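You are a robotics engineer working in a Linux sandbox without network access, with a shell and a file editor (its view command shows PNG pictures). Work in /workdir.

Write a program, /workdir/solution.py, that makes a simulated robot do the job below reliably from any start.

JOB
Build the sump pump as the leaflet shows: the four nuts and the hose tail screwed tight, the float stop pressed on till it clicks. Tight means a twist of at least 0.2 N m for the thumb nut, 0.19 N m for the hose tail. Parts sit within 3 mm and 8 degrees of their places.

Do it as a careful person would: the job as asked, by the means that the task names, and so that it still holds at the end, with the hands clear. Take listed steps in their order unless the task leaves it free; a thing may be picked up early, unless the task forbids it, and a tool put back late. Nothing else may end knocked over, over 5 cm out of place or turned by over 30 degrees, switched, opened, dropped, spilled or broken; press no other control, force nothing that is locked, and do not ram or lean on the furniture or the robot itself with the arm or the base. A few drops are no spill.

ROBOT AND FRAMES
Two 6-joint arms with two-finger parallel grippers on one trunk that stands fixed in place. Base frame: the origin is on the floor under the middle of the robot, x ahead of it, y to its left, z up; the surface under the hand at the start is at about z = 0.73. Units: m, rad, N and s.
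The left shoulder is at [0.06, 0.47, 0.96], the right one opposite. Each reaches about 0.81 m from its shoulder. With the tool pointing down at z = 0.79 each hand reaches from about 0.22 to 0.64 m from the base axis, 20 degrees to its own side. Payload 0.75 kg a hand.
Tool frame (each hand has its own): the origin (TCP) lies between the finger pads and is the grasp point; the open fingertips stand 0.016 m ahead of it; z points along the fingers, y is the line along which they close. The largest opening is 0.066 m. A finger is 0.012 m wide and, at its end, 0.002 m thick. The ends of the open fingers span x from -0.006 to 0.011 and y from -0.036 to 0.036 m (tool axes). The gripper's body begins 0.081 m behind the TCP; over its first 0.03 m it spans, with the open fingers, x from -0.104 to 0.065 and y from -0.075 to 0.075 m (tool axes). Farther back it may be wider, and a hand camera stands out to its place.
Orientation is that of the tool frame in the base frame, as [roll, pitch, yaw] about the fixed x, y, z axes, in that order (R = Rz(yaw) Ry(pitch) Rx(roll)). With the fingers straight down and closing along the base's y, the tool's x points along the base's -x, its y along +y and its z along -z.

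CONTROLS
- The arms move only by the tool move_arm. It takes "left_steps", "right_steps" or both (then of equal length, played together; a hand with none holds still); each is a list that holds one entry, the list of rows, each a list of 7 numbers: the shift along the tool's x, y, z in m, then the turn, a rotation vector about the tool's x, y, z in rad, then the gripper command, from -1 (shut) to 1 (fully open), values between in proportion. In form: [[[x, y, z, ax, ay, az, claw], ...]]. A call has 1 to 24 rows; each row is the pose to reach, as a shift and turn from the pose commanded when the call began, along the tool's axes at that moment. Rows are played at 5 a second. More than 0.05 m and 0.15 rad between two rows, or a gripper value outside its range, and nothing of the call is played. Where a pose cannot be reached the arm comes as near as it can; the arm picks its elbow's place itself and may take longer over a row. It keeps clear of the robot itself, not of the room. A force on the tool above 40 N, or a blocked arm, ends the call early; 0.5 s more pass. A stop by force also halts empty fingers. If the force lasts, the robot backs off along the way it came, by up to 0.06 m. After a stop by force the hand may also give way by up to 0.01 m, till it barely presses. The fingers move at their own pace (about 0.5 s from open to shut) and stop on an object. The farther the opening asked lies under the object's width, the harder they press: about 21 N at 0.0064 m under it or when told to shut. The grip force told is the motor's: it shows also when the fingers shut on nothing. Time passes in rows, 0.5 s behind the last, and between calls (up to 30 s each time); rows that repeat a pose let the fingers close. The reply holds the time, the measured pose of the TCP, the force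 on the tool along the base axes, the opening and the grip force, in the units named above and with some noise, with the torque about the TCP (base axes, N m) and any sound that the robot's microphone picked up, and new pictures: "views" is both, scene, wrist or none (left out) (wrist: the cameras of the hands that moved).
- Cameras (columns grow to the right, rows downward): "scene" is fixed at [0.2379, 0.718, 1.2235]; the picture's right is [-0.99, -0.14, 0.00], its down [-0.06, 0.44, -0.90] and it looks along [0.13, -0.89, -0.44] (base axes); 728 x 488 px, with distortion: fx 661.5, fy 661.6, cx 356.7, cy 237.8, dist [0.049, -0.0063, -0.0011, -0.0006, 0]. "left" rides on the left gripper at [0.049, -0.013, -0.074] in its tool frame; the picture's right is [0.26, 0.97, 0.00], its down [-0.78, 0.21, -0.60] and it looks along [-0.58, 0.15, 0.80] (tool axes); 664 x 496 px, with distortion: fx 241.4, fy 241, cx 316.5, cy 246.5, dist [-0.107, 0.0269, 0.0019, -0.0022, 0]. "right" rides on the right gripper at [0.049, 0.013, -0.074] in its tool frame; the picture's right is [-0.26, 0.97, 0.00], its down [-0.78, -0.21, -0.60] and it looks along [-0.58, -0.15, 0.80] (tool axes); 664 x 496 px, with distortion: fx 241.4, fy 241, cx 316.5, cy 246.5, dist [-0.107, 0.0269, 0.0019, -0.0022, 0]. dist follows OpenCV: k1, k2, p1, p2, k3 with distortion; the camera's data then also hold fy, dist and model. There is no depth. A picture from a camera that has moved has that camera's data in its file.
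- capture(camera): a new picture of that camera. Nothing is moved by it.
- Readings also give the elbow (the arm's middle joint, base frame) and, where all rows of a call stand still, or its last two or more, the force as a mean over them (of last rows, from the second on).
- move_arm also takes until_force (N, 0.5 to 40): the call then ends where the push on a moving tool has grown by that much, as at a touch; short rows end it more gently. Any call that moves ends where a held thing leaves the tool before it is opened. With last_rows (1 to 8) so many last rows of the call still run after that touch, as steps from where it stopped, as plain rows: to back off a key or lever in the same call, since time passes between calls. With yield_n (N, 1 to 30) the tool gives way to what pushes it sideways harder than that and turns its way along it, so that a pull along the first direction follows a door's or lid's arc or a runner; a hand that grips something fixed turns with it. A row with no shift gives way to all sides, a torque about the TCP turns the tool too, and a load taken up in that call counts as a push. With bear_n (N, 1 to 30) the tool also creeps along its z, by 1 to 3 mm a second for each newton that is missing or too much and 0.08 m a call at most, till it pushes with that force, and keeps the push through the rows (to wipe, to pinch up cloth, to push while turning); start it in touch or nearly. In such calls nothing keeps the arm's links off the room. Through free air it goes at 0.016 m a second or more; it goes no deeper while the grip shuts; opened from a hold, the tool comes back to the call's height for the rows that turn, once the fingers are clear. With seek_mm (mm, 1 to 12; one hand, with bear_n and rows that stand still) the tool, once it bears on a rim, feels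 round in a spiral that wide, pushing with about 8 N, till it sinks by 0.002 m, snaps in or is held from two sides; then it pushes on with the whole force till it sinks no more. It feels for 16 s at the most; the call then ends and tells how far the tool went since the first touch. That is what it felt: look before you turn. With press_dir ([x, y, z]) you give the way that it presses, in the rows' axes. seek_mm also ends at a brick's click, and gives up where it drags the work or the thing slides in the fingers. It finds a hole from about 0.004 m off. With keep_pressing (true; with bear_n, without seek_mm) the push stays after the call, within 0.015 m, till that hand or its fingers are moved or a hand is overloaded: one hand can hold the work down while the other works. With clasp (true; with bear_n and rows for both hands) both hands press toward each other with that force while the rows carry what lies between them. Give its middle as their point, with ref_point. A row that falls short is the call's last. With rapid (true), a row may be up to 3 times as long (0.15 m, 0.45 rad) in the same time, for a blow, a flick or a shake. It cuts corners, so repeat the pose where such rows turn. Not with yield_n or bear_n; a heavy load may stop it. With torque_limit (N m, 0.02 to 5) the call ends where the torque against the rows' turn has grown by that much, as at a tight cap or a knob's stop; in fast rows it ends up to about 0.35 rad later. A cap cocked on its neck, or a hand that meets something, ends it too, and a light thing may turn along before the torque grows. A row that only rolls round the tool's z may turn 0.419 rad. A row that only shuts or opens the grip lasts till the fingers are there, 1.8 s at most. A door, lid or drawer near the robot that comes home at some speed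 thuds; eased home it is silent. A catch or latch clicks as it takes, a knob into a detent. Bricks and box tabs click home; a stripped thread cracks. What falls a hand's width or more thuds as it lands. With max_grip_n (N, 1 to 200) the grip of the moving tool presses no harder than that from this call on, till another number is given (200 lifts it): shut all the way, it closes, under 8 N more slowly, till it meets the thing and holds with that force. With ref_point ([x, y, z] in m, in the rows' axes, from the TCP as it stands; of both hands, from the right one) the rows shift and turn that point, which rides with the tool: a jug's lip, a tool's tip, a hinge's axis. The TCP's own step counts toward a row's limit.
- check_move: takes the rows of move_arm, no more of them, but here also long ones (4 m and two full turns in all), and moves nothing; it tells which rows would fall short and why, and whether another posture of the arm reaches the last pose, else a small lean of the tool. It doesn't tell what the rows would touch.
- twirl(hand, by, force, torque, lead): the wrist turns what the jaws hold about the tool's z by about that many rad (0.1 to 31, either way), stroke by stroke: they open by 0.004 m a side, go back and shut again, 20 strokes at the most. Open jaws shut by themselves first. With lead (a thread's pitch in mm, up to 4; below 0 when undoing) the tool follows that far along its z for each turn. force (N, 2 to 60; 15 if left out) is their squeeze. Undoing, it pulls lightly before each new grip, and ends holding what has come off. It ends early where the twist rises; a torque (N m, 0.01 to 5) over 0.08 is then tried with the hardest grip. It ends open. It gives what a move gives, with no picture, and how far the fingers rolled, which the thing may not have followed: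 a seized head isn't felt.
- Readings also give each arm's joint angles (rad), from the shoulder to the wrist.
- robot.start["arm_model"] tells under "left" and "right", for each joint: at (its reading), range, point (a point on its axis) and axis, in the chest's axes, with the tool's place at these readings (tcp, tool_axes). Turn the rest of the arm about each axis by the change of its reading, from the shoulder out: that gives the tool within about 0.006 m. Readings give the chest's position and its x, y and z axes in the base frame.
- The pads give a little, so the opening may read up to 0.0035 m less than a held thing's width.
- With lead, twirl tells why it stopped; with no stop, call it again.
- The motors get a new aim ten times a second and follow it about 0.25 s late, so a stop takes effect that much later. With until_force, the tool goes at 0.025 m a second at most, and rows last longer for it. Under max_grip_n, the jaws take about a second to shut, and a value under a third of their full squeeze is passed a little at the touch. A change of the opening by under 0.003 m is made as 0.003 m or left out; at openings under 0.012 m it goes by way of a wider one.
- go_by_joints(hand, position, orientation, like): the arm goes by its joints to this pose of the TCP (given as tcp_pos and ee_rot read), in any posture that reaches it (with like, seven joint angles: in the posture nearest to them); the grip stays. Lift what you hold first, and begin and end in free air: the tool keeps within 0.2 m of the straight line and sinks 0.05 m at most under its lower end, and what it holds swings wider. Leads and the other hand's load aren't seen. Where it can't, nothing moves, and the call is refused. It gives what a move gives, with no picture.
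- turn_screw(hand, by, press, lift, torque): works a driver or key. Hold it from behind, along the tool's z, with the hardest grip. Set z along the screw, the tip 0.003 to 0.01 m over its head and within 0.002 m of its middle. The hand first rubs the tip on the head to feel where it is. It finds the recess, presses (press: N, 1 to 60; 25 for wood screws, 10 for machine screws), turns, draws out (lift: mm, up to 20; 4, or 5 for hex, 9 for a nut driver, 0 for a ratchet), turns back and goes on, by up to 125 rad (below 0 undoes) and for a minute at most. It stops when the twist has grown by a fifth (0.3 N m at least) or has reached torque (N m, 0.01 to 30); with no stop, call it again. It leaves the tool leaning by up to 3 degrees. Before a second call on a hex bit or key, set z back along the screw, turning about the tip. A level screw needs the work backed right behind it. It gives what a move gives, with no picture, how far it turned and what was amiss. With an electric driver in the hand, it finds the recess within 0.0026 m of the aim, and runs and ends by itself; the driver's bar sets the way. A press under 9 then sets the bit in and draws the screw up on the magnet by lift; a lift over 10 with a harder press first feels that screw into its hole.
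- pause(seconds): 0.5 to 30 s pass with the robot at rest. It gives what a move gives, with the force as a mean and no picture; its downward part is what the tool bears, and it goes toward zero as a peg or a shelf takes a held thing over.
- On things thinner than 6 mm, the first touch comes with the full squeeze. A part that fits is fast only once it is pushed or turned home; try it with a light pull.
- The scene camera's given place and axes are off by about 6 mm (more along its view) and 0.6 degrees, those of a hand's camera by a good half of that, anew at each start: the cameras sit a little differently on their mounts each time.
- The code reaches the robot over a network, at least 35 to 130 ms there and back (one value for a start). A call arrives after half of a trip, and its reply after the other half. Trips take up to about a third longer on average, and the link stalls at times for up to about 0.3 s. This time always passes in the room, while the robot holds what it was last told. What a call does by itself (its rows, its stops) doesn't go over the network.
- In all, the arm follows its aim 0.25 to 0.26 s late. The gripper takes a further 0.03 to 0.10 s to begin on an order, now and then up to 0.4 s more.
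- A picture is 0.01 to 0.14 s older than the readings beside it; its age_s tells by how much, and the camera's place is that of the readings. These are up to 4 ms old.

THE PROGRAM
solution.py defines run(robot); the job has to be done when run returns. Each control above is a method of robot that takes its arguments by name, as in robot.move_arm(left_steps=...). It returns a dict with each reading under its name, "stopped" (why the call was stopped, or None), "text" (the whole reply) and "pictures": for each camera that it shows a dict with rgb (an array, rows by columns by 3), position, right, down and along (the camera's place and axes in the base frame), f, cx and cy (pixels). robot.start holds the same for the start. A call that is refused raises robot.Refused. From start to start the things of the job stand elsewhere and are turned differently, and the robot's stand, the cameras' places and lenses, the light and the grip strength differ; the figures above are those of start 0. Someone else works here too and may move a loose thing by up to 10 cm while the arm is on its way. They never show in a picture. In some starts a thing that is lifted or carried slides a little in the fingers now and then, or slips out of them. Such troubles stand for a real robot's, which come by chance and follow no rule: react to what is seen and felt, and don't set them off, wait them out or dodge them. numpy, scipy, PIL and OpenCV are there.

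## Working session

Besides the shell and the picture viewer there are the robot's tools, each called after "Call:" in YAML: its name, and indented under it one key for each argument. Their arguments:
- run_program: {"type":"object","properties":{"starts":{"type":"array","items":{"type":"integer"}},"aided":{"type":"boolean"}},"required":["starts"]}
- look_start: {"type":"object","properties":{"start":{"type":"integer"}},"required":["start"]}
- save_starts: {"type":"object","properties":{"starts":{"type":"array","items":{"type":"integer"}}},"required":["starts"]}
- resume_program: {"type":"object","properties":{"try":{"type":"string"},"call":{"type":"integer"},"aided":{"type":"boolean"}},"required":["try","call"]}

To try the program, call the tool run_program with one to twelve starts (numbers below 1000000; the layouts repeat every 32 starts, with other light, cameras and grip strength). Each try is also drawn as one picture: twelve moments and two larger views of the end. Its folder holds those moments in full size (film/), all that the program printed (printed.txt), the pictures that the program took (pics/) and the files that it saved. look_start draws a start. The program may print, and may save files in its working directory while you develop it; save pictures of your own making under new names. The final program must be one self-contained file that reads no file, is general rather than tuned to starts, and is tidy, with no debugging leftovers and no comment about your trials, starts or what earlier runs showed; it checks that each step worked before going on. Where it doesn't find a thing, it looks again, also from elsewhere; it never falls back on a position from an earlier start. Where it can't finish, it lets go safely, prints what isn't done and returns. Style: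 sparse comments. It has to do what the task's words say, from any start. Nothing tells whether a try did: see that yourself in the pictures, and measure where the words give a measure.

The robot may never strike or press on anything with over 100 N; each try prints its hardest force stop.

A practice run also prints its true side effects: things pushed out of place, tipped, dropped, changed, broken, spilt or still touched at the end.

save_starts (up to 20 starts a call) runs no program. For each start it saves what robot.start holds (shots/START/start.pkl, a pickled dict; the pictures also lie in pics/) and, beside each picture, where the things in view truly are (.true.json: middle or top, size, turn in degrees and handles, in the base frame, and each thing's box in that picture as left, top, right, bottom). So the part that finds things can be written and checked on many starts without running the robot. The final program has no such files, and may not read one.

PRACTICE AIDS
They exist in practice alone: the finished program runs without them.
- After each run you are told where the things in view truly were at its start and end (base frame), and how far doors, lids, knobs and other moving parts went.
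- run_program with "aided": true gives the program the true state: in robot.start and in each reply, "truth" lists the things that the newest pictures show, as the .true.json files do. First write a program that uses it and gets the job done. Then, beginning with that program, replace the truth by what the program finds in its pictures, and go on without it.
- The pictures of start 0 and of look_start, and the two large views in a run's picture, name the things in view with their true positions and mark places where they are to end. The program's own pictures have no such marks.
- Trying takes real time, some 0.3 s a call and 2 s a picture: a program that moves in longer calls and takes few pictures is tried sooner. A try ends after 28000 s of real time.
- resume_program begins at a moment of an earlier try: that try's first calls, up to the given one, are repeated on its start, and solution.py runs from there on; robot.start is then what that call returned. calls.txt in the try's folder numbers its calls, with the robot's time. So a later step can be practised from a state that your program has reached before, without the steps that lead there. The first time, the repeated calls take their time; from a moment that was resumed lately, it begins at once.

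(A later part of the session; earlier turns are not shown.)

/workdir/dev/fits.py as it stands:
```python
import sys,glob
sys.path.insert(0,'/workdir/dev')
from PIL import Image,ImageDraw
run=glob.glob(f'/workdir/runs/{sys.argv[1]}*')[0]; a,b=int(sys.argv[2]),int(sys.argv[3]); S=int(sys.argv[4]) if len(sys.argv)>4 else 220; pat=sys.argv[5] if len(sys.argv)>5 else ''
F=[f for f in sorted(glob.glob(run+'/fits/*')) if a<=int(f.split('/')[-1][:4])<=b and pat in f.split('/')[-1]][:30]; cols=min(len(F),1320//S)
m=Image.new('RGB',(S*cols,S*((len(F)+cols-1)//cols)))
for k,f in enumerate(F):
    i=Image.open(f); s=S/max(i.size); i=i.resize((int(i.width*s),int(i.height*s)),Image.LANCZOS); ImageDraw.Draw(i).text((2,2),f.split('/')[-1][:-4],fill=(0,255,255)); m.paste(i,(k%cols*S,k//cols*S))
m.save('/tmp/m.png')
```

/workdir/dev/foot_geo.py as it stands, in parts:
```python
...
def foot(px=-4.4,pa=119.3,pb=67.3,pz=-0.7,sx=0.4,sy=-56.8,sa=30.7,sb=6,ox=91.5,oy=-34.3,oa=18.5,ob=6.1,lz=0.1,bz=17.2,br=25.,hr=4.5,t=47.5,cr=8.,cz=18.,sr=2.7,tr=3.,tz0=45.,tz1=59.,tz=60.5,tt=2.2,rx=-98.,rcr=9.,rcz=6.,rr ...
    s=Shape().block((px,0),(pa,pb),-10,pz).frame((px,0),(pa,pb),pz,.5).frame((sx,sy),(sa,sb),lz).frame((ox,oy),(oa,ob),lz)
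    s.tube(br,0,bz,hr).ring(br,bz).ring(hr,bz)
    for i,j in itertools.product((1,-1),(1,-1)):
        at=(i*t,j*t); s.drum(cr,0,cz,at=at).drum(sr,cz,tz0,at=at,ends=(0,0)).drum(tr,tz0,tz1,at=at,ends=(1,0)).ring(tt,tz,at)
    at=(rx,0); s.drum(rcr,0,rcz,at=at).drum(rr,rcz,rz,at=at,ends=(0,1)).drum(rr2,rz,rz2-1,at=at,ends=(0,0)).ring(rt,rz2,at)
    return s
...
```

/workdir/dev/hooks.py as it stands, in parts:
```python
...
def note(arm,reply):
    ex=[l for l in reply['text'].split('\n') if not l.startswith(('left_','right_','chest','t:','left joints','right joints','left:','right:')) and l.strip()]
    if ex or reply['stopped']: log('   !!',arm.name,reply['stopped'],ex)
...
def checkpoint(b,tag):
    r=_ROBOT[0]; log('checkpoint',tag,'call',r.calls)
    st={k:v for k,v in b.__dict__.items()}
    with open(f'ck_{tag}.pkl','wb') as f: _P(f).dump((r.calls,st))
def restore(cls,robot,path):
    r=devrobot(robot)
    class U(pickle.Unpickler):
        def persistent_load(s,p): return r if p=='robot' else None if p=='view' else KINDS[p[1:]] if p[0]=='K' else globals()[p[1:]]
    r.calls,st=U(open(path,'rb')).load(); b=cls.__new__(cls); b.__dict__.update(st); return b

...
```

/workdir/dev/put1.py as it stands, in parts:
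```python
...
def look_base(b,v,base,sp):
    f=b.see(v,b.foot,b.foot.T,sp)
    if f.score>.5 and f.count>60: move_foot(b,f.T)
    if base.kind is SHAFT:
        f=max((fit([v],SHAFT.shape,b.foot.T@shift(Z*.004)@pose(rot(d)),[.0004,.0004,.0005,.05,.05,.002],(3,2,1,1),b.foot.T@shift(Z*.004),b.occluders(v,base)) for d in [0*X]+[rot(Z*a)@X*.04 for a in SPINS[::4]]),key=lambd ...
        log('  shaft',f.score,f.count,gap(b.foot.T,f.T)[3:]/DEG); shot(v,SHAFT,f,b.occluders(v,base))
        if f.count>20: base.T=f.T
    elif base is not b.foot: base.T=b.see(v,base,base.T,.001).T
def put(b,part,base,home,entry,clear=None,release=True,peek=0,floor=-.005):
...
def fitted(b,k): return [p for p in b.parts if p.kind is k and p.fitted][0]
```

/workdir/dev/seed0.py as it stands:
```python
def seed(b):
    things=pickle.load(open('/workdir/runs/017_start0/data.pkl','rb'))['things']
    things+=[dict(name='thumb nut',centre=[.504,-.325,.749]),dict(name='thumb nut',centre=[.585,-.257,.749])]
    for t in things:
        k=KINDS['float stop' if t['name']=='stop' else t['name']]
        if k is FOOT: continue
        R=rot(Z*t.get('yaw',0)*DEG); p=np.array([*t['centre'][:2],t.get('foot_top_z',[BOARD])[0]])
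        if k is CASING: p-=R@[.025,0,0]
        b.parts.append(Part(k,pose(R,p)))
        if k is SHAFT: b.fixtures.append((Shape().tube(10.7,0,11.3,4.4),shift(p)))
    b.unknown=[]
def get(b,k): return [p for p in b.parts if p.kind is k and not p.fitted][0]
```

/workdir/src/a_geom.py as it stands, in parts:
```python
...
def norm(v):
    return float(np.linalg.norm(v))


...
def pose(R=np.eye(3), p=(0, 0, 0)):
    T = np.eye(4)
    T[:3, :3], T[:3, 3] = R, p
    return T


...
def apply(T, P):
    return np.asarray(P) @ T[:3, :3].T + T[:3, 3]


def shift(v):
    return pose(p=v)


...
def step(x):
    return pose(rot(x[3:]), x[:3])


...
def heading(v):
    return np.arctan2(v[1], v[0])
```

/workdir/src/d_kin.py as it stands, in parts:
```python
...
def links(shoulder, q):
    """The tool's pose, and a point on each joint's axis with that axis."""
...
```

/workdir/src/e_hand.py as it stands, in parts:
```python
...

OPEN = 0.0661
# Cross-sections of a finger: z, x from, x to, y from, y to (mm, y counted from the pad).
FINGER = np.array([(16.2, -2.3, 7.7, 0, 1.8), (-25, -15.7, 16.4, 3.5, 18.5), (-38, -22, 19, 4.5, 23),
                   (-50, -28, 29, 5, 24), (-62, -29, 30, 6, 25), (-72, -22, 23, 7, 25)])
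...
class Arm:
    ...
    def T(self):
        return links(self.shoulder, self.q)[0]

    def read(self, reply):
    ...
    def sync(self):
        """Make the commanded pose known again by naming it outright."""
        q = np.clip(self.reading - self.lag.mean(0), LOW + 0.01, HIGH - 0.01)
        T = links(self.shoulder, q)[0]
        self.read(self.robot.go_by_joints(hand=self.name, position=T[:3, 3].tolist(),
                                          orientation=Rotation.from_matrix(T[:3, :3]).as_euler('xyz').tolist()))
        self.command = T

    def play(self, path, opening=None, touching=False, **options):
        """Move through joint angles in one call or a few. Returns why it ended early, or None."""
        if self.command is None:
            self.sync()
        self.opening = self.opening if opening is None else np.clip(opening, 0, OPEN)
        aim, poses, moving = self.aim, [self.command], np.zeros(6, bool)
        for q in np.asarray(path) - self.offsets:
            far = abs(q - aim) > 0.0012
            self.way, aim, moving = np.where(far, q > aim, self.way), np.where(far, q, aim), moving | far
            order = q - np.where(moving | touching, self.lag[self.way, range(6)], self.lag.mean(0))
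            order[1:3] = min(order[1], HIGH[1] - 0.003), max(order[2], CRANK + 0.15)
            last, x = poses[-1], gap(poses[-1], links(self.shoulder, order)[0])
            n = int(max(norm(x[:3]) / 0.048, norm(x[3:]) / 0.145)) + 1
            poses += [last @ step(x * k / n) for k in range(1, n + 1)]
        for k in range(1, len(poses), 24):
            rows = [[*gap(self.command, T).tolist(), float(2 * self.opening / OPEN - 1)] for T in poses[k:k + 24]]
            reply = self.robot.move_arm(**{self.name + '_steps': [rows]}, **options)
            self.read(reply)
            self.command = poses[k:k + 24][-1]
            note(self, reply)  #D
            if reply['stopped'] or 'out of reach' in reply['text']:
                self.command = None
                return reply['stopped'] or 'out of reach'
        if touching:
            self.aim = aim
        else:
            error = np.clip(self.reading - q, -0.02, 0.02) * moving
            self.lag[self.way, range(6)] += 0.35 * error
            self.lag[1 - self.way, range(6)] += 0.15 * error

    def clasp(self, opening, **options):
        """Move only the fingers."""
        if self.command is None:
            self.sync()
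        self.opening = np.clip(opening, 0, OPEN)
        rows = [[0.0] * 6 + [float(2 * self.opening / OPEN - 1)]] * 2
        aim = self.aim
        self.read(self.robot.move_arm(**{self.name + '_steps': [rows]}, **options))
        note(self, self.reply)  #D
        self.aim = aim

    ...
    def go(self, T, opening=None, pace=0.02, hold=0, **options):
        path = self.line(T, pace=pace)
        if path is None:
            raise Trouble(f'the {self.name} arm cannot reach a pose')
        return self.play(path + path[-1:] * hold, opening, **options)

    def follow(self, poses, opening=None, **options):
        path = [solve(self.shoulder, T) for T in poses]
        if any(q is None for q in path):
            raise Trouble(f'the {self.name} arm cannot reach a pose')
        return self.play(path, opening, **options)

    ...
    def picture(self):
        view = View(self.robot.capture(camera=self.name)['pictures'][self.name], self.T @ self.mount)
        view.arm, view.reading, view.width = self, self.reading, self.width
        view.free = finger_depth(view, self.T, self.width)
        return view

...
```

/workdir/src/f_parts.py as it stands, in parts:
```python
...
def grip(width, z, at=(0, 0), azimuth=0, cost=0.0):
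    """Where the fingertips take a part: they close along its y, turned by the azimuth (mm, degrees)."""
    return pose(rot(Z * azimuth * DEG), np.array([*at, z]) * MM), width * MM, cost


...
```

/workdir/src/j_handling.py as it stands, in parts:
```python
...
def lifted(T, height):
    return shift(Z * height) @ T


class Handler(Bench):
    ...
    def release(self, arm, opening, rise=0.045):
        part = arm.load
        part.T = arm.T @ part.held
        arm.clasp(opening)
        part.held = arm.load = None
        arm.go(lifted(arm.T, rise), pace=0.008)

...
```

```bash
cd /workdir; python3 - <<'E'
s=open('src/e_hand.py').read()
old=s[s.index("    def play(self"):s.index("    def clasp(self")]
new='''    def play(self, path, opening=None, touching=False, **options):
        """Move through joint angles, with one opening or one for each. Returns why it ended early, or None."""
        if self.command is None:
            self.sync()
        openings = np.broadcast_to(np.clip(self.opening if opening is None else opening, 0, OPEN), len(path))
        aim, poses, claws, moving = self.aim, [self.command], [], np.zeros(6, bool)
        for q, self.opening in zip(np.asarray(path) - self.offsets, openings):
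            far = abs(q - aim) > 0.0012
            self.way, aim, moving = np.where(far, q > aim, self.way), np.where(far, q, aim), moving | far
            order = q - np.where(moving | touching & PITCH, self.lag[self.way, range(6)], self.lag.mean(0))
            order[1:3] = min(order[1], HIGH[1] - 0.003), max(order[2], CRANK + 0.15)
            last, x = poses[-1], gap(poses[-1], links(self.shoulder, order)[0])
            n = int(max(norm(x[:3]) / 0.048, norm(x[3:]) / 0.145) / (3 if options.get('rapid') else 1)) + 1
            poses += [last @ step(x * k / n) for k in range(1, n + 1)]
            claws += [float(2 * self.opening / OPEN - 1)] * n
        for k in range(0, len(claws), 24):
            rows = [[*gap(self.command, T).tolist(), claw] for T, claw in zip(poses[k + 1:k + 25], claws[k:])]
            reply = self.robot.move_arm(**{self.name + '_steps': [rows]}, **options)
            self.read(reply)
            self.command = poses[k + len(rows)]
            note(self, reply)  #D
            if reply['stopped'] or 'out of reach' in reply['text']:
                self.command = None
                return reply['stopped'] or 'out of reach'
        if touching:
            self.aim = np.where(moving | PITCH, aim, self.aim)
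        else:
            error = np.clip(self.reading - q, -0.02, 0.02) * moving
            self.lag[self.way, range(6)] += 0.35 * error
            self.lag[1 - self.way, range(6)] += 0.15 * error

'''
s=s.replace(old,new).replace("OPEN = 0.0661\n","OPEN = 0.0661\nPITCH = np.array([0, 1, 1, 0, 1, 0], bool)\n")
open('src/e_hand.py','w').write(s)
E
cat > solution.py <<'E'
exec(open('/workdir/dev/put1.py').read())
def run(robot):
    b=restore(Handler,robot,'/workdir/runs/030_start0/ck_held.pkl'); robot=b.robot
    arm=b.arms[0]; p=arm.load; goal=b.foot.T@shift(np.array([*STUDS[0],50])*MM)@pose(rot(Z*45*DEG))
    def show(tag,pt=TIP):
        r=arm.reply; log(tag,'t',r['t'],apply(inv(goal)@arm.T,pt)/MM,'y axis',heading((inv(goal)@arm.T)[:3,1])/DEG-90,r['right_wrist_force'],r['right_moment'],r['right_grip_width']*1e3)
    def tr():
        arm.picture(); log('   truth',[(t['centre'],t['yaw'],t['tilt']) for t in robot.truth if t['name']=='thumb nut' and t['centre'][2]>.79 or t['name']=='pump foot'],time.time()-t0)
    held=inv(grip(25.5,8)[0]@pose(DOWN)@shift(-TIP)); t0=time.time()
    def at(a,h): return goal@shift(Z*h)@pose(rot(Z*a*DEG))@inv(held)
    tr(); arm.follow([at(a,.002) for a in np.linspace(15,-30,6)],touching=True); show('fwd'); tr()
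    h=.005; tight=0
    for k in range(45):
        A=[-35,-12,12,35,35,35,35,12,-12,-35,-35]; O=[.032]*5+[0]*6
        arm.follow([at(a,h) for a in A],O,touching=True,rapid=True); show(f'stroke {k}'); h=max(h-.0002,0)
        if abs(arm.reply['right_moment'][2])>.2: tight+=1
        if k%5==0 or tight: tr()
        if tight==1: checkpoint(b,'tight')
        if tight>3: break
    arm.clasp(.032); arm.go(at(0,.03)); tr()
    checkpoint(b,'nut')
E
```

```text
(no output)
```

Call:
resume_program:
  try: "030_start0"
  call: 501
  aided: true

```text
start 0: the program ran to its end; ended at 744 s after 54 calls; force stops 0; side effects: none; picture: runs/034_start0/film.png
truly, at the start (base frame, m): pump foot middle [0.427, -0.157, 0.794], turned -89.0 degrees; inlet screen middle [0.55, -0.043, 0.75], turned -95.0 degrees; ceramic shaft middle [0.571, -0.1, 0.779], turned -89.0 degrees; thrust bush middle [0.319, -0.136, 0.746], turned 70.0 degrees; pump casing middle [0.581, 0.185, 0.764], turned 168.0 degrees; impeller middle [0.536, -0.171, 0.764], turned 13.0 degrees; casing seal middle [0.569, -0.31, 0.754], turned -89.0 degrees; pump motor middle [0.543, -0.533, 0.781], turned 164.0 degrees; stud washer middle [0.425, 0.01, 0.751], turned -89.0 degrees; stud washer middle [0.425, 0.062, 0.751], turned -89.0 degrees; stud washer middle [0.37, 0.01, 0.751], turned -89.0 degrees; stud washer middle [0.37, 0.062, 0.751], turned -89.0 degrees; check valve middle [0.316, 0.163, 0.759], turned 38.0 degrees; switch float middle [0.415, -0.515, 0.76], turned -21.0 degrees; thumb nut middle [0.336, -0.453, 0.749], turned -96.0 degrees; thumb nut middle [0.392, -0.398, 0.749], turned 144.0 degrees
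truly, at the end (base frame, m): pump foot middle [0.427, -0.157, 0.794], turned -90.0 degrees; inlet screen middle [0.427, -0.162, 0.762], turned -91.0 degrees; pump casing middle [0.428, -0.187, 0.794], turned -90.0 degrees; pump motor middle [0.427, -0.162, 0.835], turned -90.0 degrees; stud washer middle [0.475, -0.115, 0.803], turned 14.0 degrees; stud washer middle [0.376, -0.118, 0.811], turned -42.0 degrees; stud washer middle [0.381, -0.21, 0.803], turned -106.0 degrees; check valve middle [0.316, 0.163, 0.759], turned 38.0 degrees; switch float middle [0.415, -0.515, 0.76], turned -21.0 degrees; thumb nut middle [0.475, -0.209, 0.811], turned -139.0 degrees; thumb nut middle [0.393, -0.398, 0.749], turned 144.0 degrees; thumb nut middle [0.504, -0.325, 0.749], turned 25.0 degrees; hose tail middle [0.308, -0.182, 0.766], turned -90.0 degrees; float stop middle [0.345, -0.408, 0.75], turned 168.0 degrees; sump pump board middle [0.457, -0.161, 0.742], turned -89.0 degrees; sump pump leaflet middle [0.776, -0.116, 0.863], turned -90.0 degrees
```

```bash
cd /workdir; cat runs/034*/log.txt | cut -c1-250
```

```text
[502]    truth [([0.427, -0.157, 0.794], -89.0, 0), ([0.474, -0.208, 0.817], -134.0, 0)] 1.07
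[503] fwd t 632.60 [-0.3,-0.2,11.1] y axis -29.51 [2.0, 0.3, 0.0] [-0.07, 0.13, 0.06] 24.60
[504]    truth [([0.427, -0.157, 0.794], -89.0, 0), ([0.474, -0.208, 0.817], -178.0, 0)] 9.36
[505] stroke 0 t 635.60 [-0.4,-0.2,13.1] y axis -34.73 [0.5, 2.4, -1.7] [0.05, -0.1, 0.08] 24.60
[506]    truth [([0.427, -0.157, 0.794], -89.0, 0), ([0.474, -0.208, 0.817], 113.0, 0)] 17.00
[507] stroke 1 t 638.70 [-0.,-0.4,12.1] y axis -34.77 [3.5, 2.5, -1.1] [-0.08, 0.18, 0.03] 24.60
[508] stroke 2 t 641.70 [0.5,-1.,12.6] y axis -34.96 [0.3, 1.2, -2.6] [0.0, -0.03, 0.05] 24.60
[509] stroke 3 t 644.60 [0.3,-1.1,12.5] y axis -34.99 [2.5, 2.6, -0.3] [-0.1, 0.18, 0.05] 24.60
[510] stroke 4 t 647.60 [0.3,-0.7,11.5] y axis -34.99 [1.3, 1.3, 0.1] [-0.11, 0.14, 0.07] 24.90
[511] stroke 5 t 650.60 [0.4,-0.8,11.6] y axis -34.86 [1.7, 1.6, -1.4] [-0.1, 0.06, 0.08] 24.60
[512]    truth [([0.427, -0.157, 0.794], -90.0, 0), ([0.474, -0.209, 0.816], 132.0, 0)] 49.00
[513] stroke 6 t 653.60 [0.5,-1.,11.1] y axis -34.98 [1.4, 2.5, -0.8] [-0.02, 0.05, 0.06] 24.90
[514] stroke 7 t 656.60 [0.,-0.5,11.3] y axis -34.90 [0.9, 2.0, -2.8] [-0.03, -0.01, 0.07] 24.60
[515] stroke 8 t 659.60 [0.7,-1.2,10.6] y axis -34.88 [2.0, 3.1, -1.2] [-0.09, 0.14, 0.08] 24.90
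[516] stroke 9 t 662.60 [0.5,-0.9,11.] y axis -34.75 [1.9, 1.5, -1.8] [-0.08, 0.05, 0.08] 24.60
[517] stroke 10 t 665.60 [0.2,-0.9,10.2] y axis -35.11 [0.6, 2.0, -1.0] [0.0, 0.03, 0.06] 24.90
[518]    truth [([0.427, -0.157, 0.794], -90.0, 0), ([0.474, -0.209, 0.815], 153.0, 0)] 80.44
[519] stroke 11 t 668.60 [0.4,-1.,10.5] y axis -35.00 [1.8, 1.9, -0.5] [-0.09, 0.13, 0.1] 24.40
[520] stroke 12 t 671.60 [0.9,-1.2,9.6] y axis -35.09 [1.0, 2.9, -0.2] [0.03, 0.07, 0.06] 24.90
[521] stroke 13 t 674.60 [1.1,-1.4,10.1] y axis -35.09 [0.3, 1.7, 0.8] [-0.04, 0.14, 0.06] 24.40
[522] stroke 14 t 677.60 [0.6,-1.1,9.8] y axis -35.16 [1.6, 3.0, -1.1] [-0.07, 0.2, 0.07] 24.90
[523] stroke 15 t 680.50 [0.9,-1.2,10.] y axis -35.02 [1.8, 1.6, -0.8] [-0.06, 0.16, 0.06] 24.60
[524]    truth [([0.427, -0.157, 0.794], -90.0, 0), ([0.474, -0.209, 0.814], 171.0, 0)] 115.98
[525] stroke 16 t 683.60 [0.9,-1.3,9.4] y axis -34.76 [0.9, 0.8, 0.1] [-0.03, 0.05, 0.05] 24.90
[526] stroke 17 t 686.60 [1.1,-1.5,9.1] y axis -34.80 [-1.0, 1.4, -1.5] [-0.03, 0.07, 0.09] 24.40
[527] stroke 18 t 689.60 [1.4,-1.6,8.8] y axis -35.10 [-0.6, 1.5, -1.6] [0.05, -0.15, 0.1] 24.90
[528] stroke 19 t 692.50 [1.,-1.5,9.3] y axis -35.09 [0.8, 2.1, 0.6] [-0.03, 0.14, 0.04] 24.40
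[529] stroke 20 t 695.50 [1.,-1.3,9.] y axis -34.92 [0.2, 0.3, -2.5] [-0.02, -0.15, 0.08] 24.90
[530]    truth [([0.427, -0.157, 0.794], -90.0, 0), ([0.474, -0.209, 0.813], -167.0, 0)] 155.05
[531] stroke 21 t 698.60 [0.8,-1.2,9.] y axis -35.05 [1.0, 1.7, -1.6] [-0.05, 0.2, 0.06] 24.60
[532] stroke 22 t 701.60 [1.4,-1.5,8.7] y axis -35.11 [-0.5, 0.0, 0.8] [-0.07, -0.06, 0.11] 24.90
[533] stroke 23 t 704.50 [1.5,-1.4,8.4] y axis -35.01 [-1.4, 0.6, -1.2] [-0.02, -0.13, 0.07] 24.60
[534] stroke 24 t 707.50 [1.,-1.3,7.9] y axis -34.90 [-0.3, 0.8, -2.2] [-0.05, -0.05, 0.07] 24.90
[535] stroke 25 t 710.50 [1.2,-1.4,7.8] y axis -35.23 [2.1, 0.8, 0.1] [-0.05, 0.2, 0.05] 24.60
[536]    truth [([0.427, -0.158, 0.794], -90.0, 0), ([0.474, -0.209, 0.812], -148.0, 0)] 202.10
[537] stroke 26 t 713.60 [1.2,-1.2,8.1] y axis -34.99 [1.9, 2.8, 0.7] [-0.07, 0.23, 0.04] 24.90
[538] stroke 27 t 716.50 [1.,-1.3,7.8] y axis -35.02 [0.9, 1.4, -0.3] [-0.11, 0.16, 0.1] 24.40
[539] stroke 28 t 719.50 [0.5,-0.9,8.1] y axis -35.00 [1.6, 0.4, -1.1] [-0.09, 0.08, 0.03] 24.90
[540] stroke 29 t 722.50 [1.2,-1.3,7.4] y axis -35.42 [1.2, 2.4, 0.3] [-0.04, 0.2, 0.03] 24.40
[541] stroke 30 t 725.50 [1.3,-1.2,8.] y axis -34.37 [-0.5, -0.3, -1.2] [-0.03, -0.12, 0.3] 24.90
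[542]    truth [([0.427, -0.157, 0.794], -90.0, 0), ([0.475, -0.209, 0.811], -128.0, 0)] 246.83
[542] checkpoint tight call 542
[543] stroke 31 t 728.50 [3.7,-2.7,7.4] y axis -34.79 [-0.1, -0.5, 0.4] [-0.07, 0.1, 0.2] 24.60
[544]    truth [([0.427, -0.157, 0.794], -90.0, 0), ([0.475, -0.209, 0.811], -137.0, 0)] 255.56
[544] checkpoint tight call 544
[545] stroke 32 t 731.60 [3.5,-2.6,7.6] y axis -34.91 [0.7, -0.9, -0.6] [-0.1, 0.03, 0.26] 24.60
[546]    truth [([0.427, -0.157, 0.794], -90.0, 0), ([0.475, -0.209, 0.811], -137.0, 0)] 265.66
[547] stroke 33 t 734.80 [2.5,-2.,7.9] y axis -34.73 [1.4, 1.3, -1.7] [-0.02, 0.01, 0.24] 24.60
[548]    truth [([0.427, -0.157, 0.794], -90.0, 0), ([0.475, -0.209, 0.811], -138.0, 0)] 276.10
[549] stroke 34 t 737.90 [1.7,-1.5,7.4] y axis -34.88 [2.2, 0.8, -1.1] [-0.02, 0.1, 0.2] 24.60
[550]    truth [([0.427, -0.157, 0.794], -90.0, 0), ([0.475, -0.209, 0.811], -138.0, 0)] 285.62
[551] stroke 35 t 740.90 [2.3,-1.8,7.9] y axis -34.99 [1.2, 0.6, 0.8] [-0.02, 0.08, 0.21] 24.60
[552]    truth [([0.427, -0.157, 0.794], -90.0, 0), ([0.475, -0.209, 0.811], -139.0, 0)] 295.38
[555]    truth [([0.427, -0.157, 0.794], -90.0, 0), ([0.475, -0.209, 0.811], -139.0, 0)] 300.27
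[555] checkpoint nut call 555
```

```bash
cd /workdir; cat > solution.py <<'E'
exec(open('/workdir/dev/put1.py').read())
def run(robot):
    b=restore(Handler,robot,'/workdir/runs/034_start0/ck_nut.pkl'); robot=b.robot
    arm=b.arms[0]; p=arm.load; arm.load=None
    v=arm.picture(); look_base(b,v,b.foot,.001)
    goal=b.foot.T@shift(np.array([*STUDS[0],50])*MM)@pose(rot(Z*45*DEG))
    def show(tag,pt=TIP):
        r=arm.reply; log(tag,'t',r['t'],apply(inv(goal)@arm.T,pt)/MM,'y axis',heading((inv(goal)@arm.T)[:3,1])/DEG-90,r['right_wrist_force'],r['right_moment'],r['right_grip_width']*1e3,r['stopped'] and r['stopped'][:30])
    def tr():
        arm.picture(); log('   truth',[(t['centre'],t['yaw'],t['tilt']) for t in robot.truth if t['name']=='thumb nut' and t['centre'][2]>.79 or t['name']=='pump foot'])
    for zt in (8,3,-1):
        held=inv(grip(25.5,zt)[0]@pose(DOWN)@shift(-TIP))
        def at(a,h=0): return goal@shift(Z*h)@pose(rot(Z*a*DEG))@inv(held)
        for lim in (.15,.2,.25,.3,.35,.4,.5):
            arm.go(at(20),.032,hold=1); arm.go(at(20)); arm.clasp(0); show('  held')
            s=arm.follow([at(a) for a in np.linspace(17,-20,12)],touching=True,torque_limit=lim); show(f'z{zt} limit {lim}')
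            arm.clasp(.032)
            if not s: break
        tr()
E
```

```text
(no output)
```

Call:
resume_program:
  try: "034_start0"
  call: 555
  aided: true

```text
start 0: the program ran to its end; ended at 822 s after 55 calls; force stops 0; side effects: none; picture: runs/035_start0/film.png
truly, at the start (base frame, m): pump foot middle [0.427, -0.157, 0.794], turned -89.0 degrees; inlet screen middle [0.55, -0.043, 0.75], turned -95.0 degrees; ceramic shaft middle [0.571, -0.1, 0.779], turned -89.0 degrees; thrust bush middle [0.319, -0.136, 0.746], turned 70.0 degrees; pump casing middle [0.581, 0.185, 0.764], turned 168.0 degrees; impeller middle [0.536, -0.171, 0.764], turned 13.0 degrees; casing seal middle [0.569, -0.31, 0.754], turned -89.0 degrees; pump motor middle [0.543, -0.533, 0.781], turned 164.0 degrees; stud washer middle [0.425, 0.01, 0.751], turned -89.0 degrees; stud washer middle [0.425, 0.062, 0.751], turned -89.0 degrees; stud washer middle [0.37, 0.01, 0.751], turned -89.0 degrees; stud washer middle [0.37, 0.062, 0.751], turned -89.0 degrees; check valve middle [0.316, 0.163, 0.759], turned 38.0 degrees; switch float middle [0.415, -0.515, 0.76], turned -21.0 degrees; thumb nut middle [0.336, -0.453, 0.749], turned -96.0 degrees; thumb nut middle [0.392, -0.398, 0.749], turned 144.0 degrees
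truly, at the end (base frame, m): pump foot middle [0.427, -0.158, 0.794], turned -90.0 degrees; inlet screen middle [0.427, -0.162, 0.762], turned -91.0 degrees; pump casing middle [0.428, -0.187, 0.794], turned -90.0 degrees; pump motor middle [0.427, -0.163, 0.835], turned -90.0 degrees; stud washer middle [0.376, -0.119, 0.811], turned -42.0 degrees; stud washer middle [0.381, -0.21, 0.803], turned -106.0 degrees; check valve middle [0.316, 0.163, 0.759], turned 38.0 degrees; switch float middle [0.415, -0.515, 0.76], turned -21.0 degrees; thumb nut middle [0.474, -0.21, 0.811], turned -143.0 degrees; thumb nut middle [0.393, -0.398, 0.749], turned 144.0 degrees; thumb nut middle [0.504, -0.325, 0.749], turned 25.0 degrees; hose tail middle [0.308, -0.182, 0.766], turned -90.0 degrees; float stop middle [0.345, -0.408, 0.75], turned 168.0 degrees; sump pump board middle [0.457, -0.161, 0.742], turned -89.0 degrees; sump pump leaflet middle [0.776, -0.116, 0.863], turned -90.0 degrees
```

```bash
cd /workdir; grep -v '!!' runs/035*/log.txt | cut -c1-250; grep '!!' runs/035*/log.txt | head -3
```

```text
[556]   see pump foot 0.75 86 [0.4,0.7,-0.1] [0.1,0.1,-0.5] | err -4.4,-2.9,1.0 tilt 0.5/0
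[559]   held t 748.10 [-0.4,-0.,7.] y axis 20.14 [-3.0, -1.3, 0.7] [0.09, 0.01, -0.04] 24.60 None
[560] z8 limit 0.15 t 750.70 [-0.4,-0.1,7.4] y axis 5.87 [0.3, 0.2, -1.2] [-0.02, 0.06, -0.2] 24.90 stopped in row 6 (right hand):
[565]   held t 756.30 [0.6,0.4,8.] y axis 20.37 [0.5, -0.1, -0.2] [-0.11, -0.05, -0.09] 24.60 None
[566] z8 limit 0.2 t 759.00 [-0.2,-0.1,8.] y axis 4.76 [1.0, 0.2, 0.4] [-0.02, 0.05, -0.18] 24.90 stopped in row 7 (right hand):
[571]   held t 764.50 [-0.1,0.3,7.9] y axis 20.27 [3.4, 3.5, 0.4] [-0.19, 0.12, -0.08] 24.60 None
[572] z8 limit 0.25 t 769.10 [-0.6,-0.2,8.2] y axis -19.20 [3.2, 2.5, 0.0] [0.04, -0.12, 0.22] 24.60 None
[574]    truth [([0.427, -0.158, 0.794], -90.0, 0), ([0.475, -0.209, 0.811], -140.0, 0)]
[577]   held t 774.80 [0.1,-0.3,1.7] y axis 19.98 [2.9, 1.8, 0.6] [0.1, -0.03, 0.04] 24.60 None
[578] z3 limit 0.15 t 775.90 [0.5,-0.2,1.7] y axis 17.63 [1.3, 0.6, -0.1] [-0.01, 0.05, -0.23] 24.60 stopped in row 3 (right hand):
[583]   held t 780.70 [0.2,-0.1,3.] y axis 19.97 [-1.1, -0.1, 1.1] [0.04, 0.02, 0.03] 24.60 None
[584] z3 limit 0.2 t 783.50 [-0.1,-0.3,2.9] y axis 2.94 [1.3, 0.8, 0.1] [0.0, 0.04, -0.16] 24.90 stopped in row 6 (right hand):
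[589]   held t 789.00 [-0.,-0.2,2.8] y axis 20.20 [-2.3, -1.6, 0.1] [0.05, -0.02, 0.06] 24.60 None
[590] z3 limit 0.25 t 793.80 [0.5,-0.8,2.9] y axis -19.68 [2.0, 1.9, 0.0] [-0.01, 0.08, 0.21] 24.60 None
[592]    truth [([0.427, -0.158, 0.794], -90.0, 0), ([0.474, -0.21, 0.811], -142.0, 0)]
[595]   held t 799.50 [0.8,0.1,-0.7] y axis 20.15 [0.5, -1.9, -0.3] [0.04, -0.06, 0.05] 24.40 None
[596] z-1 limit 0.15 t 802.50 [-0.2,-0.4,-0.9] y axis -0.24 [0.4, -0.1, -2.8] [0.04, -0.08, -0.14] 24.90 stopped in row 7 (right hand):
[601]   held t 807.80 [-0.1,-0.6,-0.5] y axis 20.20 [-1.1, 0.6, -0.9] [-0.07, 0.01, -0.05] 24.40 None
[602] z-1 limit 0.2 t 810.50 [0.9,-0.7,-0.9] y axis 1.23 [0.5, 0.8, 1.0] [0.0, 0.09, -0.16] 24.90 stopped in row 7 (right hand):
[607]   held t 816.20 [-0.2,-0.5,-1.1] y axis 20.21 [1.5, -0.4, -0.3] [-0.05, -0.02, -0.08] 24.40 None
[608] z-1 limit 0.25 t 820.90 [1.1,-1.1,-1.2] y axis -19.68 [2.1, 2.5, -2.2] [0.02, -0.11, 0.15] 24.90 None
[610]    truth [([0.427, -0.158, 0.794], -90.0, 0), ([0.474, -0.21, 0.811], -143.0, 0)]
[560]    !! right stopped in row 6 (right hand): the torque grew by the amount asked; the commanded pose is now the measured one ['stopped in row 6 (right hand): the torque grew by the amount asked; the commanded pose is now the measured one']
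[566]    !! right stopped in row 7 (right hand): the torque grew by the amount asked; the commanded pose is now the measured one ['stopped in row 7 (right hand): the torque grew by the amount asked; the commanded pose is now the measured one']
[578]    !! right stopped in row 3 (right hand): the torque grew by the amount asked; the commanded pose is now the measured one ['stopped in row 3 (right hand): the torque grew by the amount asked; the commanded pose is now the measured one']
```

```bash
cd /workdir; cat > solution.py <<'E'
exec(open('/workdir/dev/put1.py').read())
def run(robot):
    b=restore(Handler,robot,'/workdir/runs/034_start0/ck_nut.pkl'); robot=b.robot
    arm=b.arms[0]; p=arm.load; arm.load=p.held=None; p.T=b.foot.T@shift(np.array([*STUDS[0],50])*MM); p.fitted=True
    cas=fitted(b,CASING); fitted(b,MOTOR).T=b.foot.T@shift(Z*.042)
    def tr(n):
        arm.picture(); log('   truth',[(t['centre'],t['yaw'],t['tilt'],t['size']) for t in robot.truth if t['name']==n or t['name']=='pump foot'])
    put(b,get(b,VALVE),cas,shift(np.array([*OUTLET,20])*MM),.024,floor=-.001); tr('check valve')
    put(b,get(b,FLOAT),b.foot,shift(np.array([*ROD,8])*MM),.084,floor=-.004); tr('switch float')
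    p=get(b,STOP); arm=put(b,p,b.foot,shift(np.array([*ROD,82])*MM),.010,floor=.003,release=False); tr('float stop')
    goal=b.foot.T@shift(np.array([*ROD,82])*MM); R=(inv(goal)@arm.T@p.held); R[:3,3]=0; goal=goal@R
    for d in range(0,32,4):
        arm.go(lifted(goal,-d*MM)@inv(p.held),touching=True,pace=.002); log('press',d,gap(goal,arm.T@p.held)[:3]/MM,arm.reply[arm.name+'_wrist_force'],arm.width*1e3)
        if 'click' in arm.reply['text']: break
    arm.go(arm.T); tr('float stop'); b.release(arm,.028); tr('float stop'); p.fitted=True
    p=get(b,TAIL); arm=put(b,p,cas,shift(np.array([*OUTLET,33])*MM),.011,.02,floor=.003,release=False); tr('hose tail')
E
```

```text
(no output)
```

Call:
resume_program:
  try: "034_start0"
  call: 555
  aided: true

```text
start 0: the program ran to its end; ended at 1018 s after 191 calls; force stops 12, the hardest at 55 N; side effects: sp tail is still touched; sp motor is still touched; sp washer4 does not stay where it was left; sp bush does not stay where it was left; sp screen does not stay where it was left; picture: runs/036_start0/film.png
truly, at the start (base frame, m): pump foot middle [0.427, -0.157, 0.794], turned -89.0 degrees; inlet screen middle [0.55, -0.043, 0.75], turned -95.0 degrees; ceramic shaft middle [0.571, -0.1, 0.779], turned -89.0 degrees; thrust bush middle [0.319, -0.136, 0.746], turned 70.0 degrees; pump casing middle [0.581, 0.185, 0.764], turned 168.0 degrees; impeller middle [0.536, -0.171, 0.764], turned 13.0 degrees; casing seal middle [0.569, -0.31, 0.754], turned -89.0 degrees; pump motor middle [0.543, -0.533, 0.781], turned 164.0 degrees; stud washer middle [0.425, 0.01, 0.751], turned -89.0 degrees; stud washer middle [0.425, 0.062, 0.751], turned -89.0 degrees; stud washer middle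 [0.37, 0.01, 0.751], turned -89.0 degrees; stud washer middle [0.37, 0.062, 0.751], turned -89.0 degrees; check valve middle [0.316, 0.163, 0.759], turned 38.0 degrees; switch float middle [0.415, -0.515, 0.76], turned -21.0 degrees; thumb nut middle [0.336, -0.453, 0.749], turned -96.0 degrees; thumb nut middle [0.392, -0.398, 0.749], turned 144.0 degrees
truly, at the end (base frame, m): pump foot middle [0.488, -0.177, 0.799], turned -68.0 degrees; inlet screen middle [0.486, -0.182, 0.767], turned -69.0 degrees; pump casing middle [0.499, -0.204, 0.799], turned -68.0 degrees; pump motor middle [0.493, -0.18, 0.839], turned -69.0 degrees; stud washer middle [0.552, -0.208, 0.804], turned 4.0 degrees; check valve middle [0.524, -0.262, 0.813], turned 16.0 degrees; switch float middle [0.452, -0.09, 0.785], turned 52.0 degrees; thumb nut middle [0.552, -0.207, 0.812], turned -117.0 degrees; thumb nut middle [0.394, -0.398, 0.749], turned 144.0 degrees; thumb nut middle [0.601, -0.252, 0.749], turned 90.0 degrees; hose tail middle [0.436, -0.226, 0.847], turned 163.0 degrees; float stop middle [0.457, -0.089, 0.85], turned -139.0 degrees; sump pump board middle [0.459, -0.161, 0.742], turned -89.0 degrees; sump pump leaflet middle [0.776, -0.116, 0.863], turned -90.0 degrees
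```

```bash
cd /workdir; cat runs/036*/log.txt | cut -c1-200;  python3 dev/fits.py 036 0 999 165 e.jpg; cp /tmp/m.png /tmp/m1.png; mkdir -p /tmp/x; python3 - <<'E'
import glob,os
for f in glob.glob('/workdir/runs/036*/fits/*'):
    if 'foot' in f or 'casing' in f: os.rename(f,'/tmp/x/'+os.path.basename(f))
E
python3 dev/fits.py 036 0 999 165
```

```text
[555] plan check valve 2.12 right 24.00 0.52 1.00
[559]   see check valve 0.82 55 [-3.2,0.6,-0.3] [-0.4,-0.9,0.] | err -2.0,-3.0,-0.4 tilt 1.0/0
[564]   see check valve 0.82 81 [-0.4,-0.4,-0.3] [-0.2,-0.8,-0.] | err -1.9,-3.6,-0.7 tilt 1.8/0
[568] at [-0.8,-0.6,-0.4]
[569] grip 8.70 9.60 21.20
[571]   see check valve 0.77 61 [-0.6,0.,0.1] [-1.8,-1.1,0.] | err -1.8,-3.8,-1.1 tilt 3.5/1
[574]   see check valve 0.65 59 [1.1,-0.,-0.1] [0.6,2.3,-0.] | err -8.1,-3.2,3.3 tilt 1.5/2
[574]   see pump foot 0.80 199 [1.3,0.6,-0.4] [-0.1,-0.,-0.4] | err -4.4,-3.7,0.7 tilt 0.5/0
[574]   see pump casing 0.68 145 [-0.2,-0.1,0.5] [0.5,-0.,-0.] | err -5.3,-3.1,0.2 tilt 0.8/0
[577]   see check valve 0.69 59 [0.5,-0.1,-0.5] [0.2,0.5,-0.] | err -7.9,-3.9,2.6 tilt 0.5/0
[577]   see pump foot 0.81 307 [0.5,0.2,-0.3] [-0.,-0.,0.] | err -4.2,-4.2,0.4 tilt 0.5/0
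[577]   see pump casing 0.68 201 [0.1,-0.1,0.3] [0.1,-0.,-0.] | err -5.1,-3.7,0.3 tilt 0.8/0
[582]   start [-0.6,-1.,25.7] [-0.2,-0.,0.1]
[583]   lower 22.67 [-0.7,-0.4,22.8] [0.1, -0.3, 0.2]
[584]   lower 19.67 [-0.1,-1.1,20.7] [-0.2, 0.7, 1.4]
[585]   lower 16.67 [0.4,-0.3,17.4] [0.6, 0.9, 1.3]
[586]   lower 14.00 [-0.1,-0.1,14.3] [0.0, -0.1, 0.5]
[587]   lower 8.27 [0.2,-0.,9.2] [-0.4, 0.5, 0.1]
[588]   lower 2.27 [-0.2,-0.9,2.8] [0.8, -0.4, 1.0]
[589]   lower -1.00 [2.1,-1.3,2.] [-1.9, -1.6, 7.6]
[590]   wiggle 1.50 [2.,-1.4,2.1] [-3.3, -3.8, 5.9]
[591]   lower -1.00 [2.2,-0.4,2.1] [-0.3, -3.3, 3.0]
[592]   wiggle 3.00 [2.3,-1.1,1.8] [-2.6, -3.4, 7.1]
[593]   lower -1.00 [2.2,-1.6,1.8] [-2.5, -2.0, 4.0]
[594]   see check valve 0.54 12 [-0.6,-0.,-0.6] [0.,-0.4,-0.] | err -6.4,-4.4,1.6 tilt 1.8/3
[598]   see pump foot 0.77 194 [-0.1,0.1,0.] [0.,-0.1,-0.] | err -4.1,-4.1,0.4 tilt 0.6/0
[598]   see check valve 0.46 33 [-3.5,1.1,-1.4] [-0.5,-1.1,0.] | err -6.9,-3.9,5.5 tilt 3.5/0
[598] RESULT check valve 1.79 [87.5,0.9,42.2] 3.50
[598] checkpoint valve call 598
[599]    truth [([0.427, -0.157, 0.794], -90.0, 0, [0.24, 0.136, 0.105]), ([0.428, -0.25, 0.809], -5.0, 0, [0.019, 0.019, 0.034])]
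[599] plan switch float 0.02 right 0.00 0.00 0.01
[602]   see switch float 0.81 167 [-9.6,-2.6,2.6] [-0.2,-0.5,-0.] | err -10.0,-1.5,2.7 tilt 0.5/0
[605]   see switch float 0.75 246 [-0.,-0.2,0.1] [-0.1,0.1,0.] | err -10.0,-1.7,2.8 tilt 0.5/0
[608] at [-0.,0.1,-0.1]
[609] grip 40.30 42.00 21.50
[611]   see switch float 0.75 218 [0.8,-0.9,0.3] [-0.1,-0.2,0.] | err -9.9,-1.1,3.2 tilt 1.2/1
[614]   see switch float 0.78 219 [-0.1,-0.2,-0.3] [-0.4,0.4,0.] | err -3.7,-2.0,-0.5 tilt 1.6/1
[614]   see pump foot 0.64 137 [-1.6,-0.9,-1.4] [-0.1,0.5,0.3] | err -4.9,-2.7,-1.0 tilt 0.1/0
[617]   see switch float 0.79 219 [0.,-0.1,-0.1] [-0.1,0.,-0.] | err -4.0,-1.9,-1.2 tilt 0.5/1
[617]   see pump foot 0.56 118 [0.4,1.3,-1.3] [-0.,-0.3,0.3] | err -3.6,-2.9,-2.5 tilt 0.4/0
[622]   start [-1.1,-1.3,80.3] [-0.2,0.2,-0.1]
[623]   lower 77.28 [0.3,-1.3,74.4] [-1.8, -0.3, 3.1]
[624]   lower 74.28 [0.8,-1.,74.1] [-0.5, -0.2, 3.3]
[625]   lower 74.00 [0.2,-0.8,70.2] [0.6, 0.7, 1.3]
[626]   lower 64.24 [0.6,-0.6,61.2] [0.4, -1.2, 0.6]
[627]   lower 58.24 [0.2,-0.6,54.7] [-0.6, 0.7, 1.6]
[628]   lower 52.24 [-0.1,-0.4,47.8] [0.7, 1.2, 0.6]
[629]   lower 46.24 [-0.2,-0.3,42.7] [0.5, -0.7, 1.0]
[630]   lower 40.24 [0.4,-0.7,37.9] [0.5, 0.5, 0.7]
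[631]   lower 34.24 [0.3,-0.2,31.7] [-0.2, 1.0, 0.1]
[632]   lower 28.24 [-0.2,-0.5,25.3] [-1.4, -0.3, 0.2]
[633]   lower 22.24 [-0.3,0.2,20.6] [0.2, -0.4, 0.0]
[634]   lower 16.24 [0.4,-0.2,14.7] [-0.1, 0.4, 1.1]
[635]   lower 10.24 [-0.1,-0.2,8.4] [-1.1, -1.2, 0.9]
[636]   lower 4.24 [-0.1,-0.1,3.8] [0.2, -0.2, 1.3]
[637]   lower -1.76 [-0.,-0.1,2.7] [-2.6, -2.9, 8.5]
[638]   lower -4.00 [0.4,-0.2,2.6] [-2.7, -2.5, 10.3]
[639]   wiggle 1.50 [1.3,-0.5,2.7] [-2.2, -1.6, 11.3]
[640]   lower -3.29 [2.1,-0.5,2.4] [-2.0, -0.9, 11.0]
[641]   wiggle 3.00 [1.4,-0.,2.7] [1.0, 0.7, 3.9]
[642]   lower -3.31 [1.9,-0.3,2.4] [-2.7, -2.2, 10.6]
[643]   wiggle 3.00 [1.3,-0.1,2.7] [0.7, 1.2, 2.7]
[644]   lower -3.29 [2.,-0.4,2.5] [-1.6, -2.7, 7.2]
[645]   see switch float 0.79 199 [-0.2,0.1,0.5] [-0.,0.2,-0.] | err -3.8,-2.6,-0.4 tilt 0.7/0
[649]   see pump foot 0.50 88 [0.4,-0.9,-0.1] [-0.1,0.2,1.3] | err -5.5,-3.6,-3.1 tilt 0.2/0
[649]   see switch float 0.80 157 [-0.2,0.5,-0.9] [0.2,-0.1,0.] | err -4.2,-2.4,-0.4 tilt 0.8/0
[649] RESULT switch float 2.45 [-98.,-1.1,10.] 0.84
[649] checkpoint float call 649
[650]    truth [([0.428, -0.157, 0.794], -90.0, 0, [0.24, 0.136, 0.105]), ([0.428, -0.064, 0.78], 30.0, 0, [0.042, 0.042, 0.036])]
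[650] plan float stop 0.01 right 0.00 0.00 0.01
[653]   see float stop 0.66 43 [1.3,3.8,2.5] [-0.2,-0.2,0.] | err -8.8,-2.0,2.4 tilt 0.3/0
[657]   see float stop 0.64 63 [-0.2,-0.3,-0.1] [-0.2,-0.3,0.] | err -8.9,-2.3,2.3 tilt 0.7/0
[661] at [-0.7,-0.6,-0.2]
[662] grip 16.80 17.80 21.10
[664]   see float stop 0.72 41 [0.6,0.9,0.2] [0.3,-0.,0.] | err -8.7,-1.9,2.4 tilt 1.1/1
[666]   see float stop 0.76 41 [-0.1,-0.,0.1] [-0.1,-0.2,-0.] | err -3.9,-1.4,-0.7 tilt 0.4/1
[666]   see pump foot 0.53 84 [-1.8,-0.1,-5.] [1.1,1.,-0.7] | err -5.5,-2.0,-8.0 tilt 1.4/0
[669]   see float stop 0.50 42 [1.,0.,0.3] [0.1,-5.,-0.] | err -3.5,-2.0,-0.8 tilt 7.4/10
[669]   see pump foot 0.31 115 [1.,-3.,0.2] [0.3,0.5,0.9] | err -8.1,-3.6,-9.3 tilt 2.1/0
[672]    !! right None ['heard: snap']
[674]   start [5.,-2.4,12.] [0.1,-0.6,0.]
[675]   lower 9.01 [5.3,-2.6,11.8] [1.2, 2.4, 18.1]
[676]   lower 6.01 [4.6,-1.9,7.7] [2.7, 3.2, 18.2]
[677]   lower 3.01 [4.,-1.8,5.] [1.7, 1.6, 18.2]
[678]   lower 3.00 [3.6,-1.7,4.8] [-1.3, 0.9, 14.0]
[679]   lower 3.00 [3.7,-1.8,4.2] [2.2, 3.7, 18.4]
[681]   wiggle 1.50 [-4.8,1.5,-16.1] [7.1, 8.1, 5.1]
[682]   see float stop 0.30 26 [0.3,-0.3,0.1] [0.6,1.3,-0.] | err -9.5,-8.5,-33.9 tilt 4.4/0
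[682] checkpoint held call 682
[683]    truth [([0.427, -0.157, 0.794], -90.0, 0, [0.24, 0.136, 0.105]), ([0.427, -0.064, 0.845], -159.0, 0, [0.018, 0.018, 0.016])]
[684] press 0 [-8.2,4.5,-19.1] [-3.0, -2.2, -1.2] 10.90
[685] press 4 [-8.1,4.2,-19.] [-5.2, -2.5, -10.3] 10.90
[686] press 8 [-8.,4.1,-19.] [-5.9, -4.2, -5.6] 10.90
[687] press 12 [-7.7,3.9,-19.1] [-9.3, -7.9, -2.8] 10.90
[688] press 16 [-7.3,3.7,-20.] [-8.5, -7.4, 1.8] 10.90
[689] press 20 [-7.3,3.3,-22.4] [-11.9, -9.8, 17.1] 10.40
[690] press 24 [-6.9,2.8,-22.6] [-10.4, -8.2, 20.4] 10.10
[691] press 28 [-6.3,2.2,-23.7] [-7.6, -6.3, 23.2] 10.10
[693]    truth [([0.428, -0.157, 0.794], -90.0, 0, [0.24, 0.136, 0.105]), ([0.427, -0.064, 0.845], -160.0, 0, [0.018, 0.018, 0.016])]
[696]    truth [([0.428, -0.157, 0.794], -90.0, 0, [0.24, 0.136, 0.105]), ([0.427, -0.064, 0.845], -160.0, 0, [0.018, 0.018, 0.016])]
[696] plan hose tail 0.08 right 0.00 0.05 0.03
[699]   see hose tail 0.62 158 [2.4,-0.8,-0.7] [-0.2,1.1,0.] | err -5.1,-2.0,-0.6 tilt 1.1/0
[704]   see hose tail 0.62 220 [0.1,0.2,0.5] [0.1,0.1,0.] | err -5.3,-1.9,-0.1 tilt 1.2/0
[708] at [0.8,0.4,0.3]
[709] grip 40.90 41.00 20.70
[711]   see hose tail 0.58 286 [0.6,0.6,1.2] [-0.4,-0.8,0.] | err -6.0,-2.4,0.2 tilt 0.6/0
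[713]   see hose tail 0.33 292 [-0.7,-0.2,-0.7] [-1.,-1.9,-0.] | err -3.8,-4.0,-2.9 tilt 4.4/8
[713]   see pump foot 0.15 261 [-9.1,6.2,0.5] [2.1,-0.1,0.7] | err -25.5,21.2,-8.8 tilt 4.0/0
[713]   see pump casing 0.17 180 [0.5,2.4,-1.] [-0.9,0.2,-0.] | err -32.1,10.2,-10.9 tilt 1.8/0
[716]   see hose tail 0.33 278 [-1.,0.8,2.] [2.5,-2.,-0.] | err -3.3,-4.2,-1.1 tilt 3.5/19
[716]   see pump foot 0.09 192 [-1.3,0.4,1.2] [-0.3,0.6,0.7] | err -56.9,20.7,-9.1 tilt 1.8/0
[716]   see pump casing 0.16 231 [0.,1.6,-1.5] [-2.1,-0.5,0.4] | err -63.6,17.4,-12.2 tilt 2.6/0
[717]    !! right stopped in row 2 (right hand): the force on the tool passed its limit at 43 N (the readings are from after the stop); the commanded pose is now the measured one ['stops so far: 1, th
[719]    !! right stopped in row 2 (right hand): the force on the tool passed its limit at 42 N (the readings are from after the stop); the commanded pose is now the measured one ['stops so far: 2, th
[721]    !! right stopped in row 2 (right hand): the force on the tool passed its limit at 44 N (the readings are from after the stop); the commanded pose is now the measured one ['stops so far: 3, th
[723]    !! right stopped in row 2 (right hand): the force on the tool passed its limit at 44 N (the readings are from after the stop); the commanded pose is now the measured one ['stops so far: 4, th
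[725]    !! right stopped in row 2 (right hand): the force on the tool passed its limit at 47 N (the readings are from after the stop); the commanded pose is now the measured one ['stops so far: 5, th
[725]   start [-47.6,11.9,22.4] [-1.,2.9,6.8]
[727]    !! right stopped in row 11 (right hand): the force on the tool passed its limit at 41 N (the readings are from after the stop); the commanded pose is now the measured one ['stops so far: 6, t
[727]   lower 19.39 [-47.6,12.2,22.7] [-2.8, -2.2, 3.5]
[729]    !! right stopped in row 10 (right hand): the force on the tool passed its limit at 41 N (the readings are from after the stop); the commanded pose is now the measured one ['stops so far: 7, t
[729]   lower 16.39 [-46.,12.5,23.] [-1.7, -2.1, 4.2]
[731]    !! right stopped in row 3 (right hand): the force on the tool passed its limit at 55 N (the readings are from after the stop); the commanded pose is now the measured one ['stops so far: 8, th
[731]   wiggle 1.50 [-42.9,12.5,22.6] [-1.4, 0.1, 5.6]
[733]    !! right None ['stops so far: 8, the hardest at 55 N']
[734]    !! right None ['stops so far: 8, the hardest at 55 N']
[734]   lower 19.55 [-14.1,18.,26.6] [-24.6, -0.5, 21.2]
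[735]    !! right stopped in row 3 (right hand): the force on the tool passed its limit at 46 N (the readings are from after the stop); the commanded pose is now the measured one ['stops so far: 9, th
[735]   wiggle 3.00 [-42.8,13.7,22.2] [-10.9, -6.7, 4.9]
[737]    !! right stopped in row 15 (right hand): the force on the tool passed its limit at 44 N (the readings are from after the stop); the commanded pose is now the measured one ['stops so far: 10, 
[737]   lower 19.18 [-45.7,14.4,22.1] [-1.4, -0.1, 1.5]
[739]    !! right stopped in row 12 (right hand): the force on the tool passed its limit at 43 N (the readings are from after the stop); the commanded pose is now the measured one ['stops so far: 11, 
[739]   lower 16.18 [-46.1,14.6,22.] [-0.8, -0.6, 2.2]
[741]    !! right stopped in row 3 (right hand): the force on the tool passed its limit at 53 N (the readings are from after the stop); the commanded pose is now the measured one ['stops so far: 12, t
[741]   wiggle 3.00 [-41.8,13.9,21.9] [-1.1, 0.0, 4.2]
[743]    !! right None ['stops so far: 12, the hardest at 55 N']
[744]    !! right None ['stops so far: 12, the hardest at 55 N']
[744]   lower 18.87 [-14.3,17.9,25.4] [-23.6, -1.4, 21.1]
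[745]   see hose tail 0.35 278 [0.,0.6,1.8] [1.9,-1.4,0.] | err -2.8,-5.3,0.1 tilt 4.1/17
[745] checkpoint held call 745
[746]    truth [([0.488, -0.177, 0.799], -68.0, 5, [0.24, 0.136, 0.105]), ([0.436, -0.226, 0.847], 163.0, 17, [0.042, 0.042, 0.048])]
```

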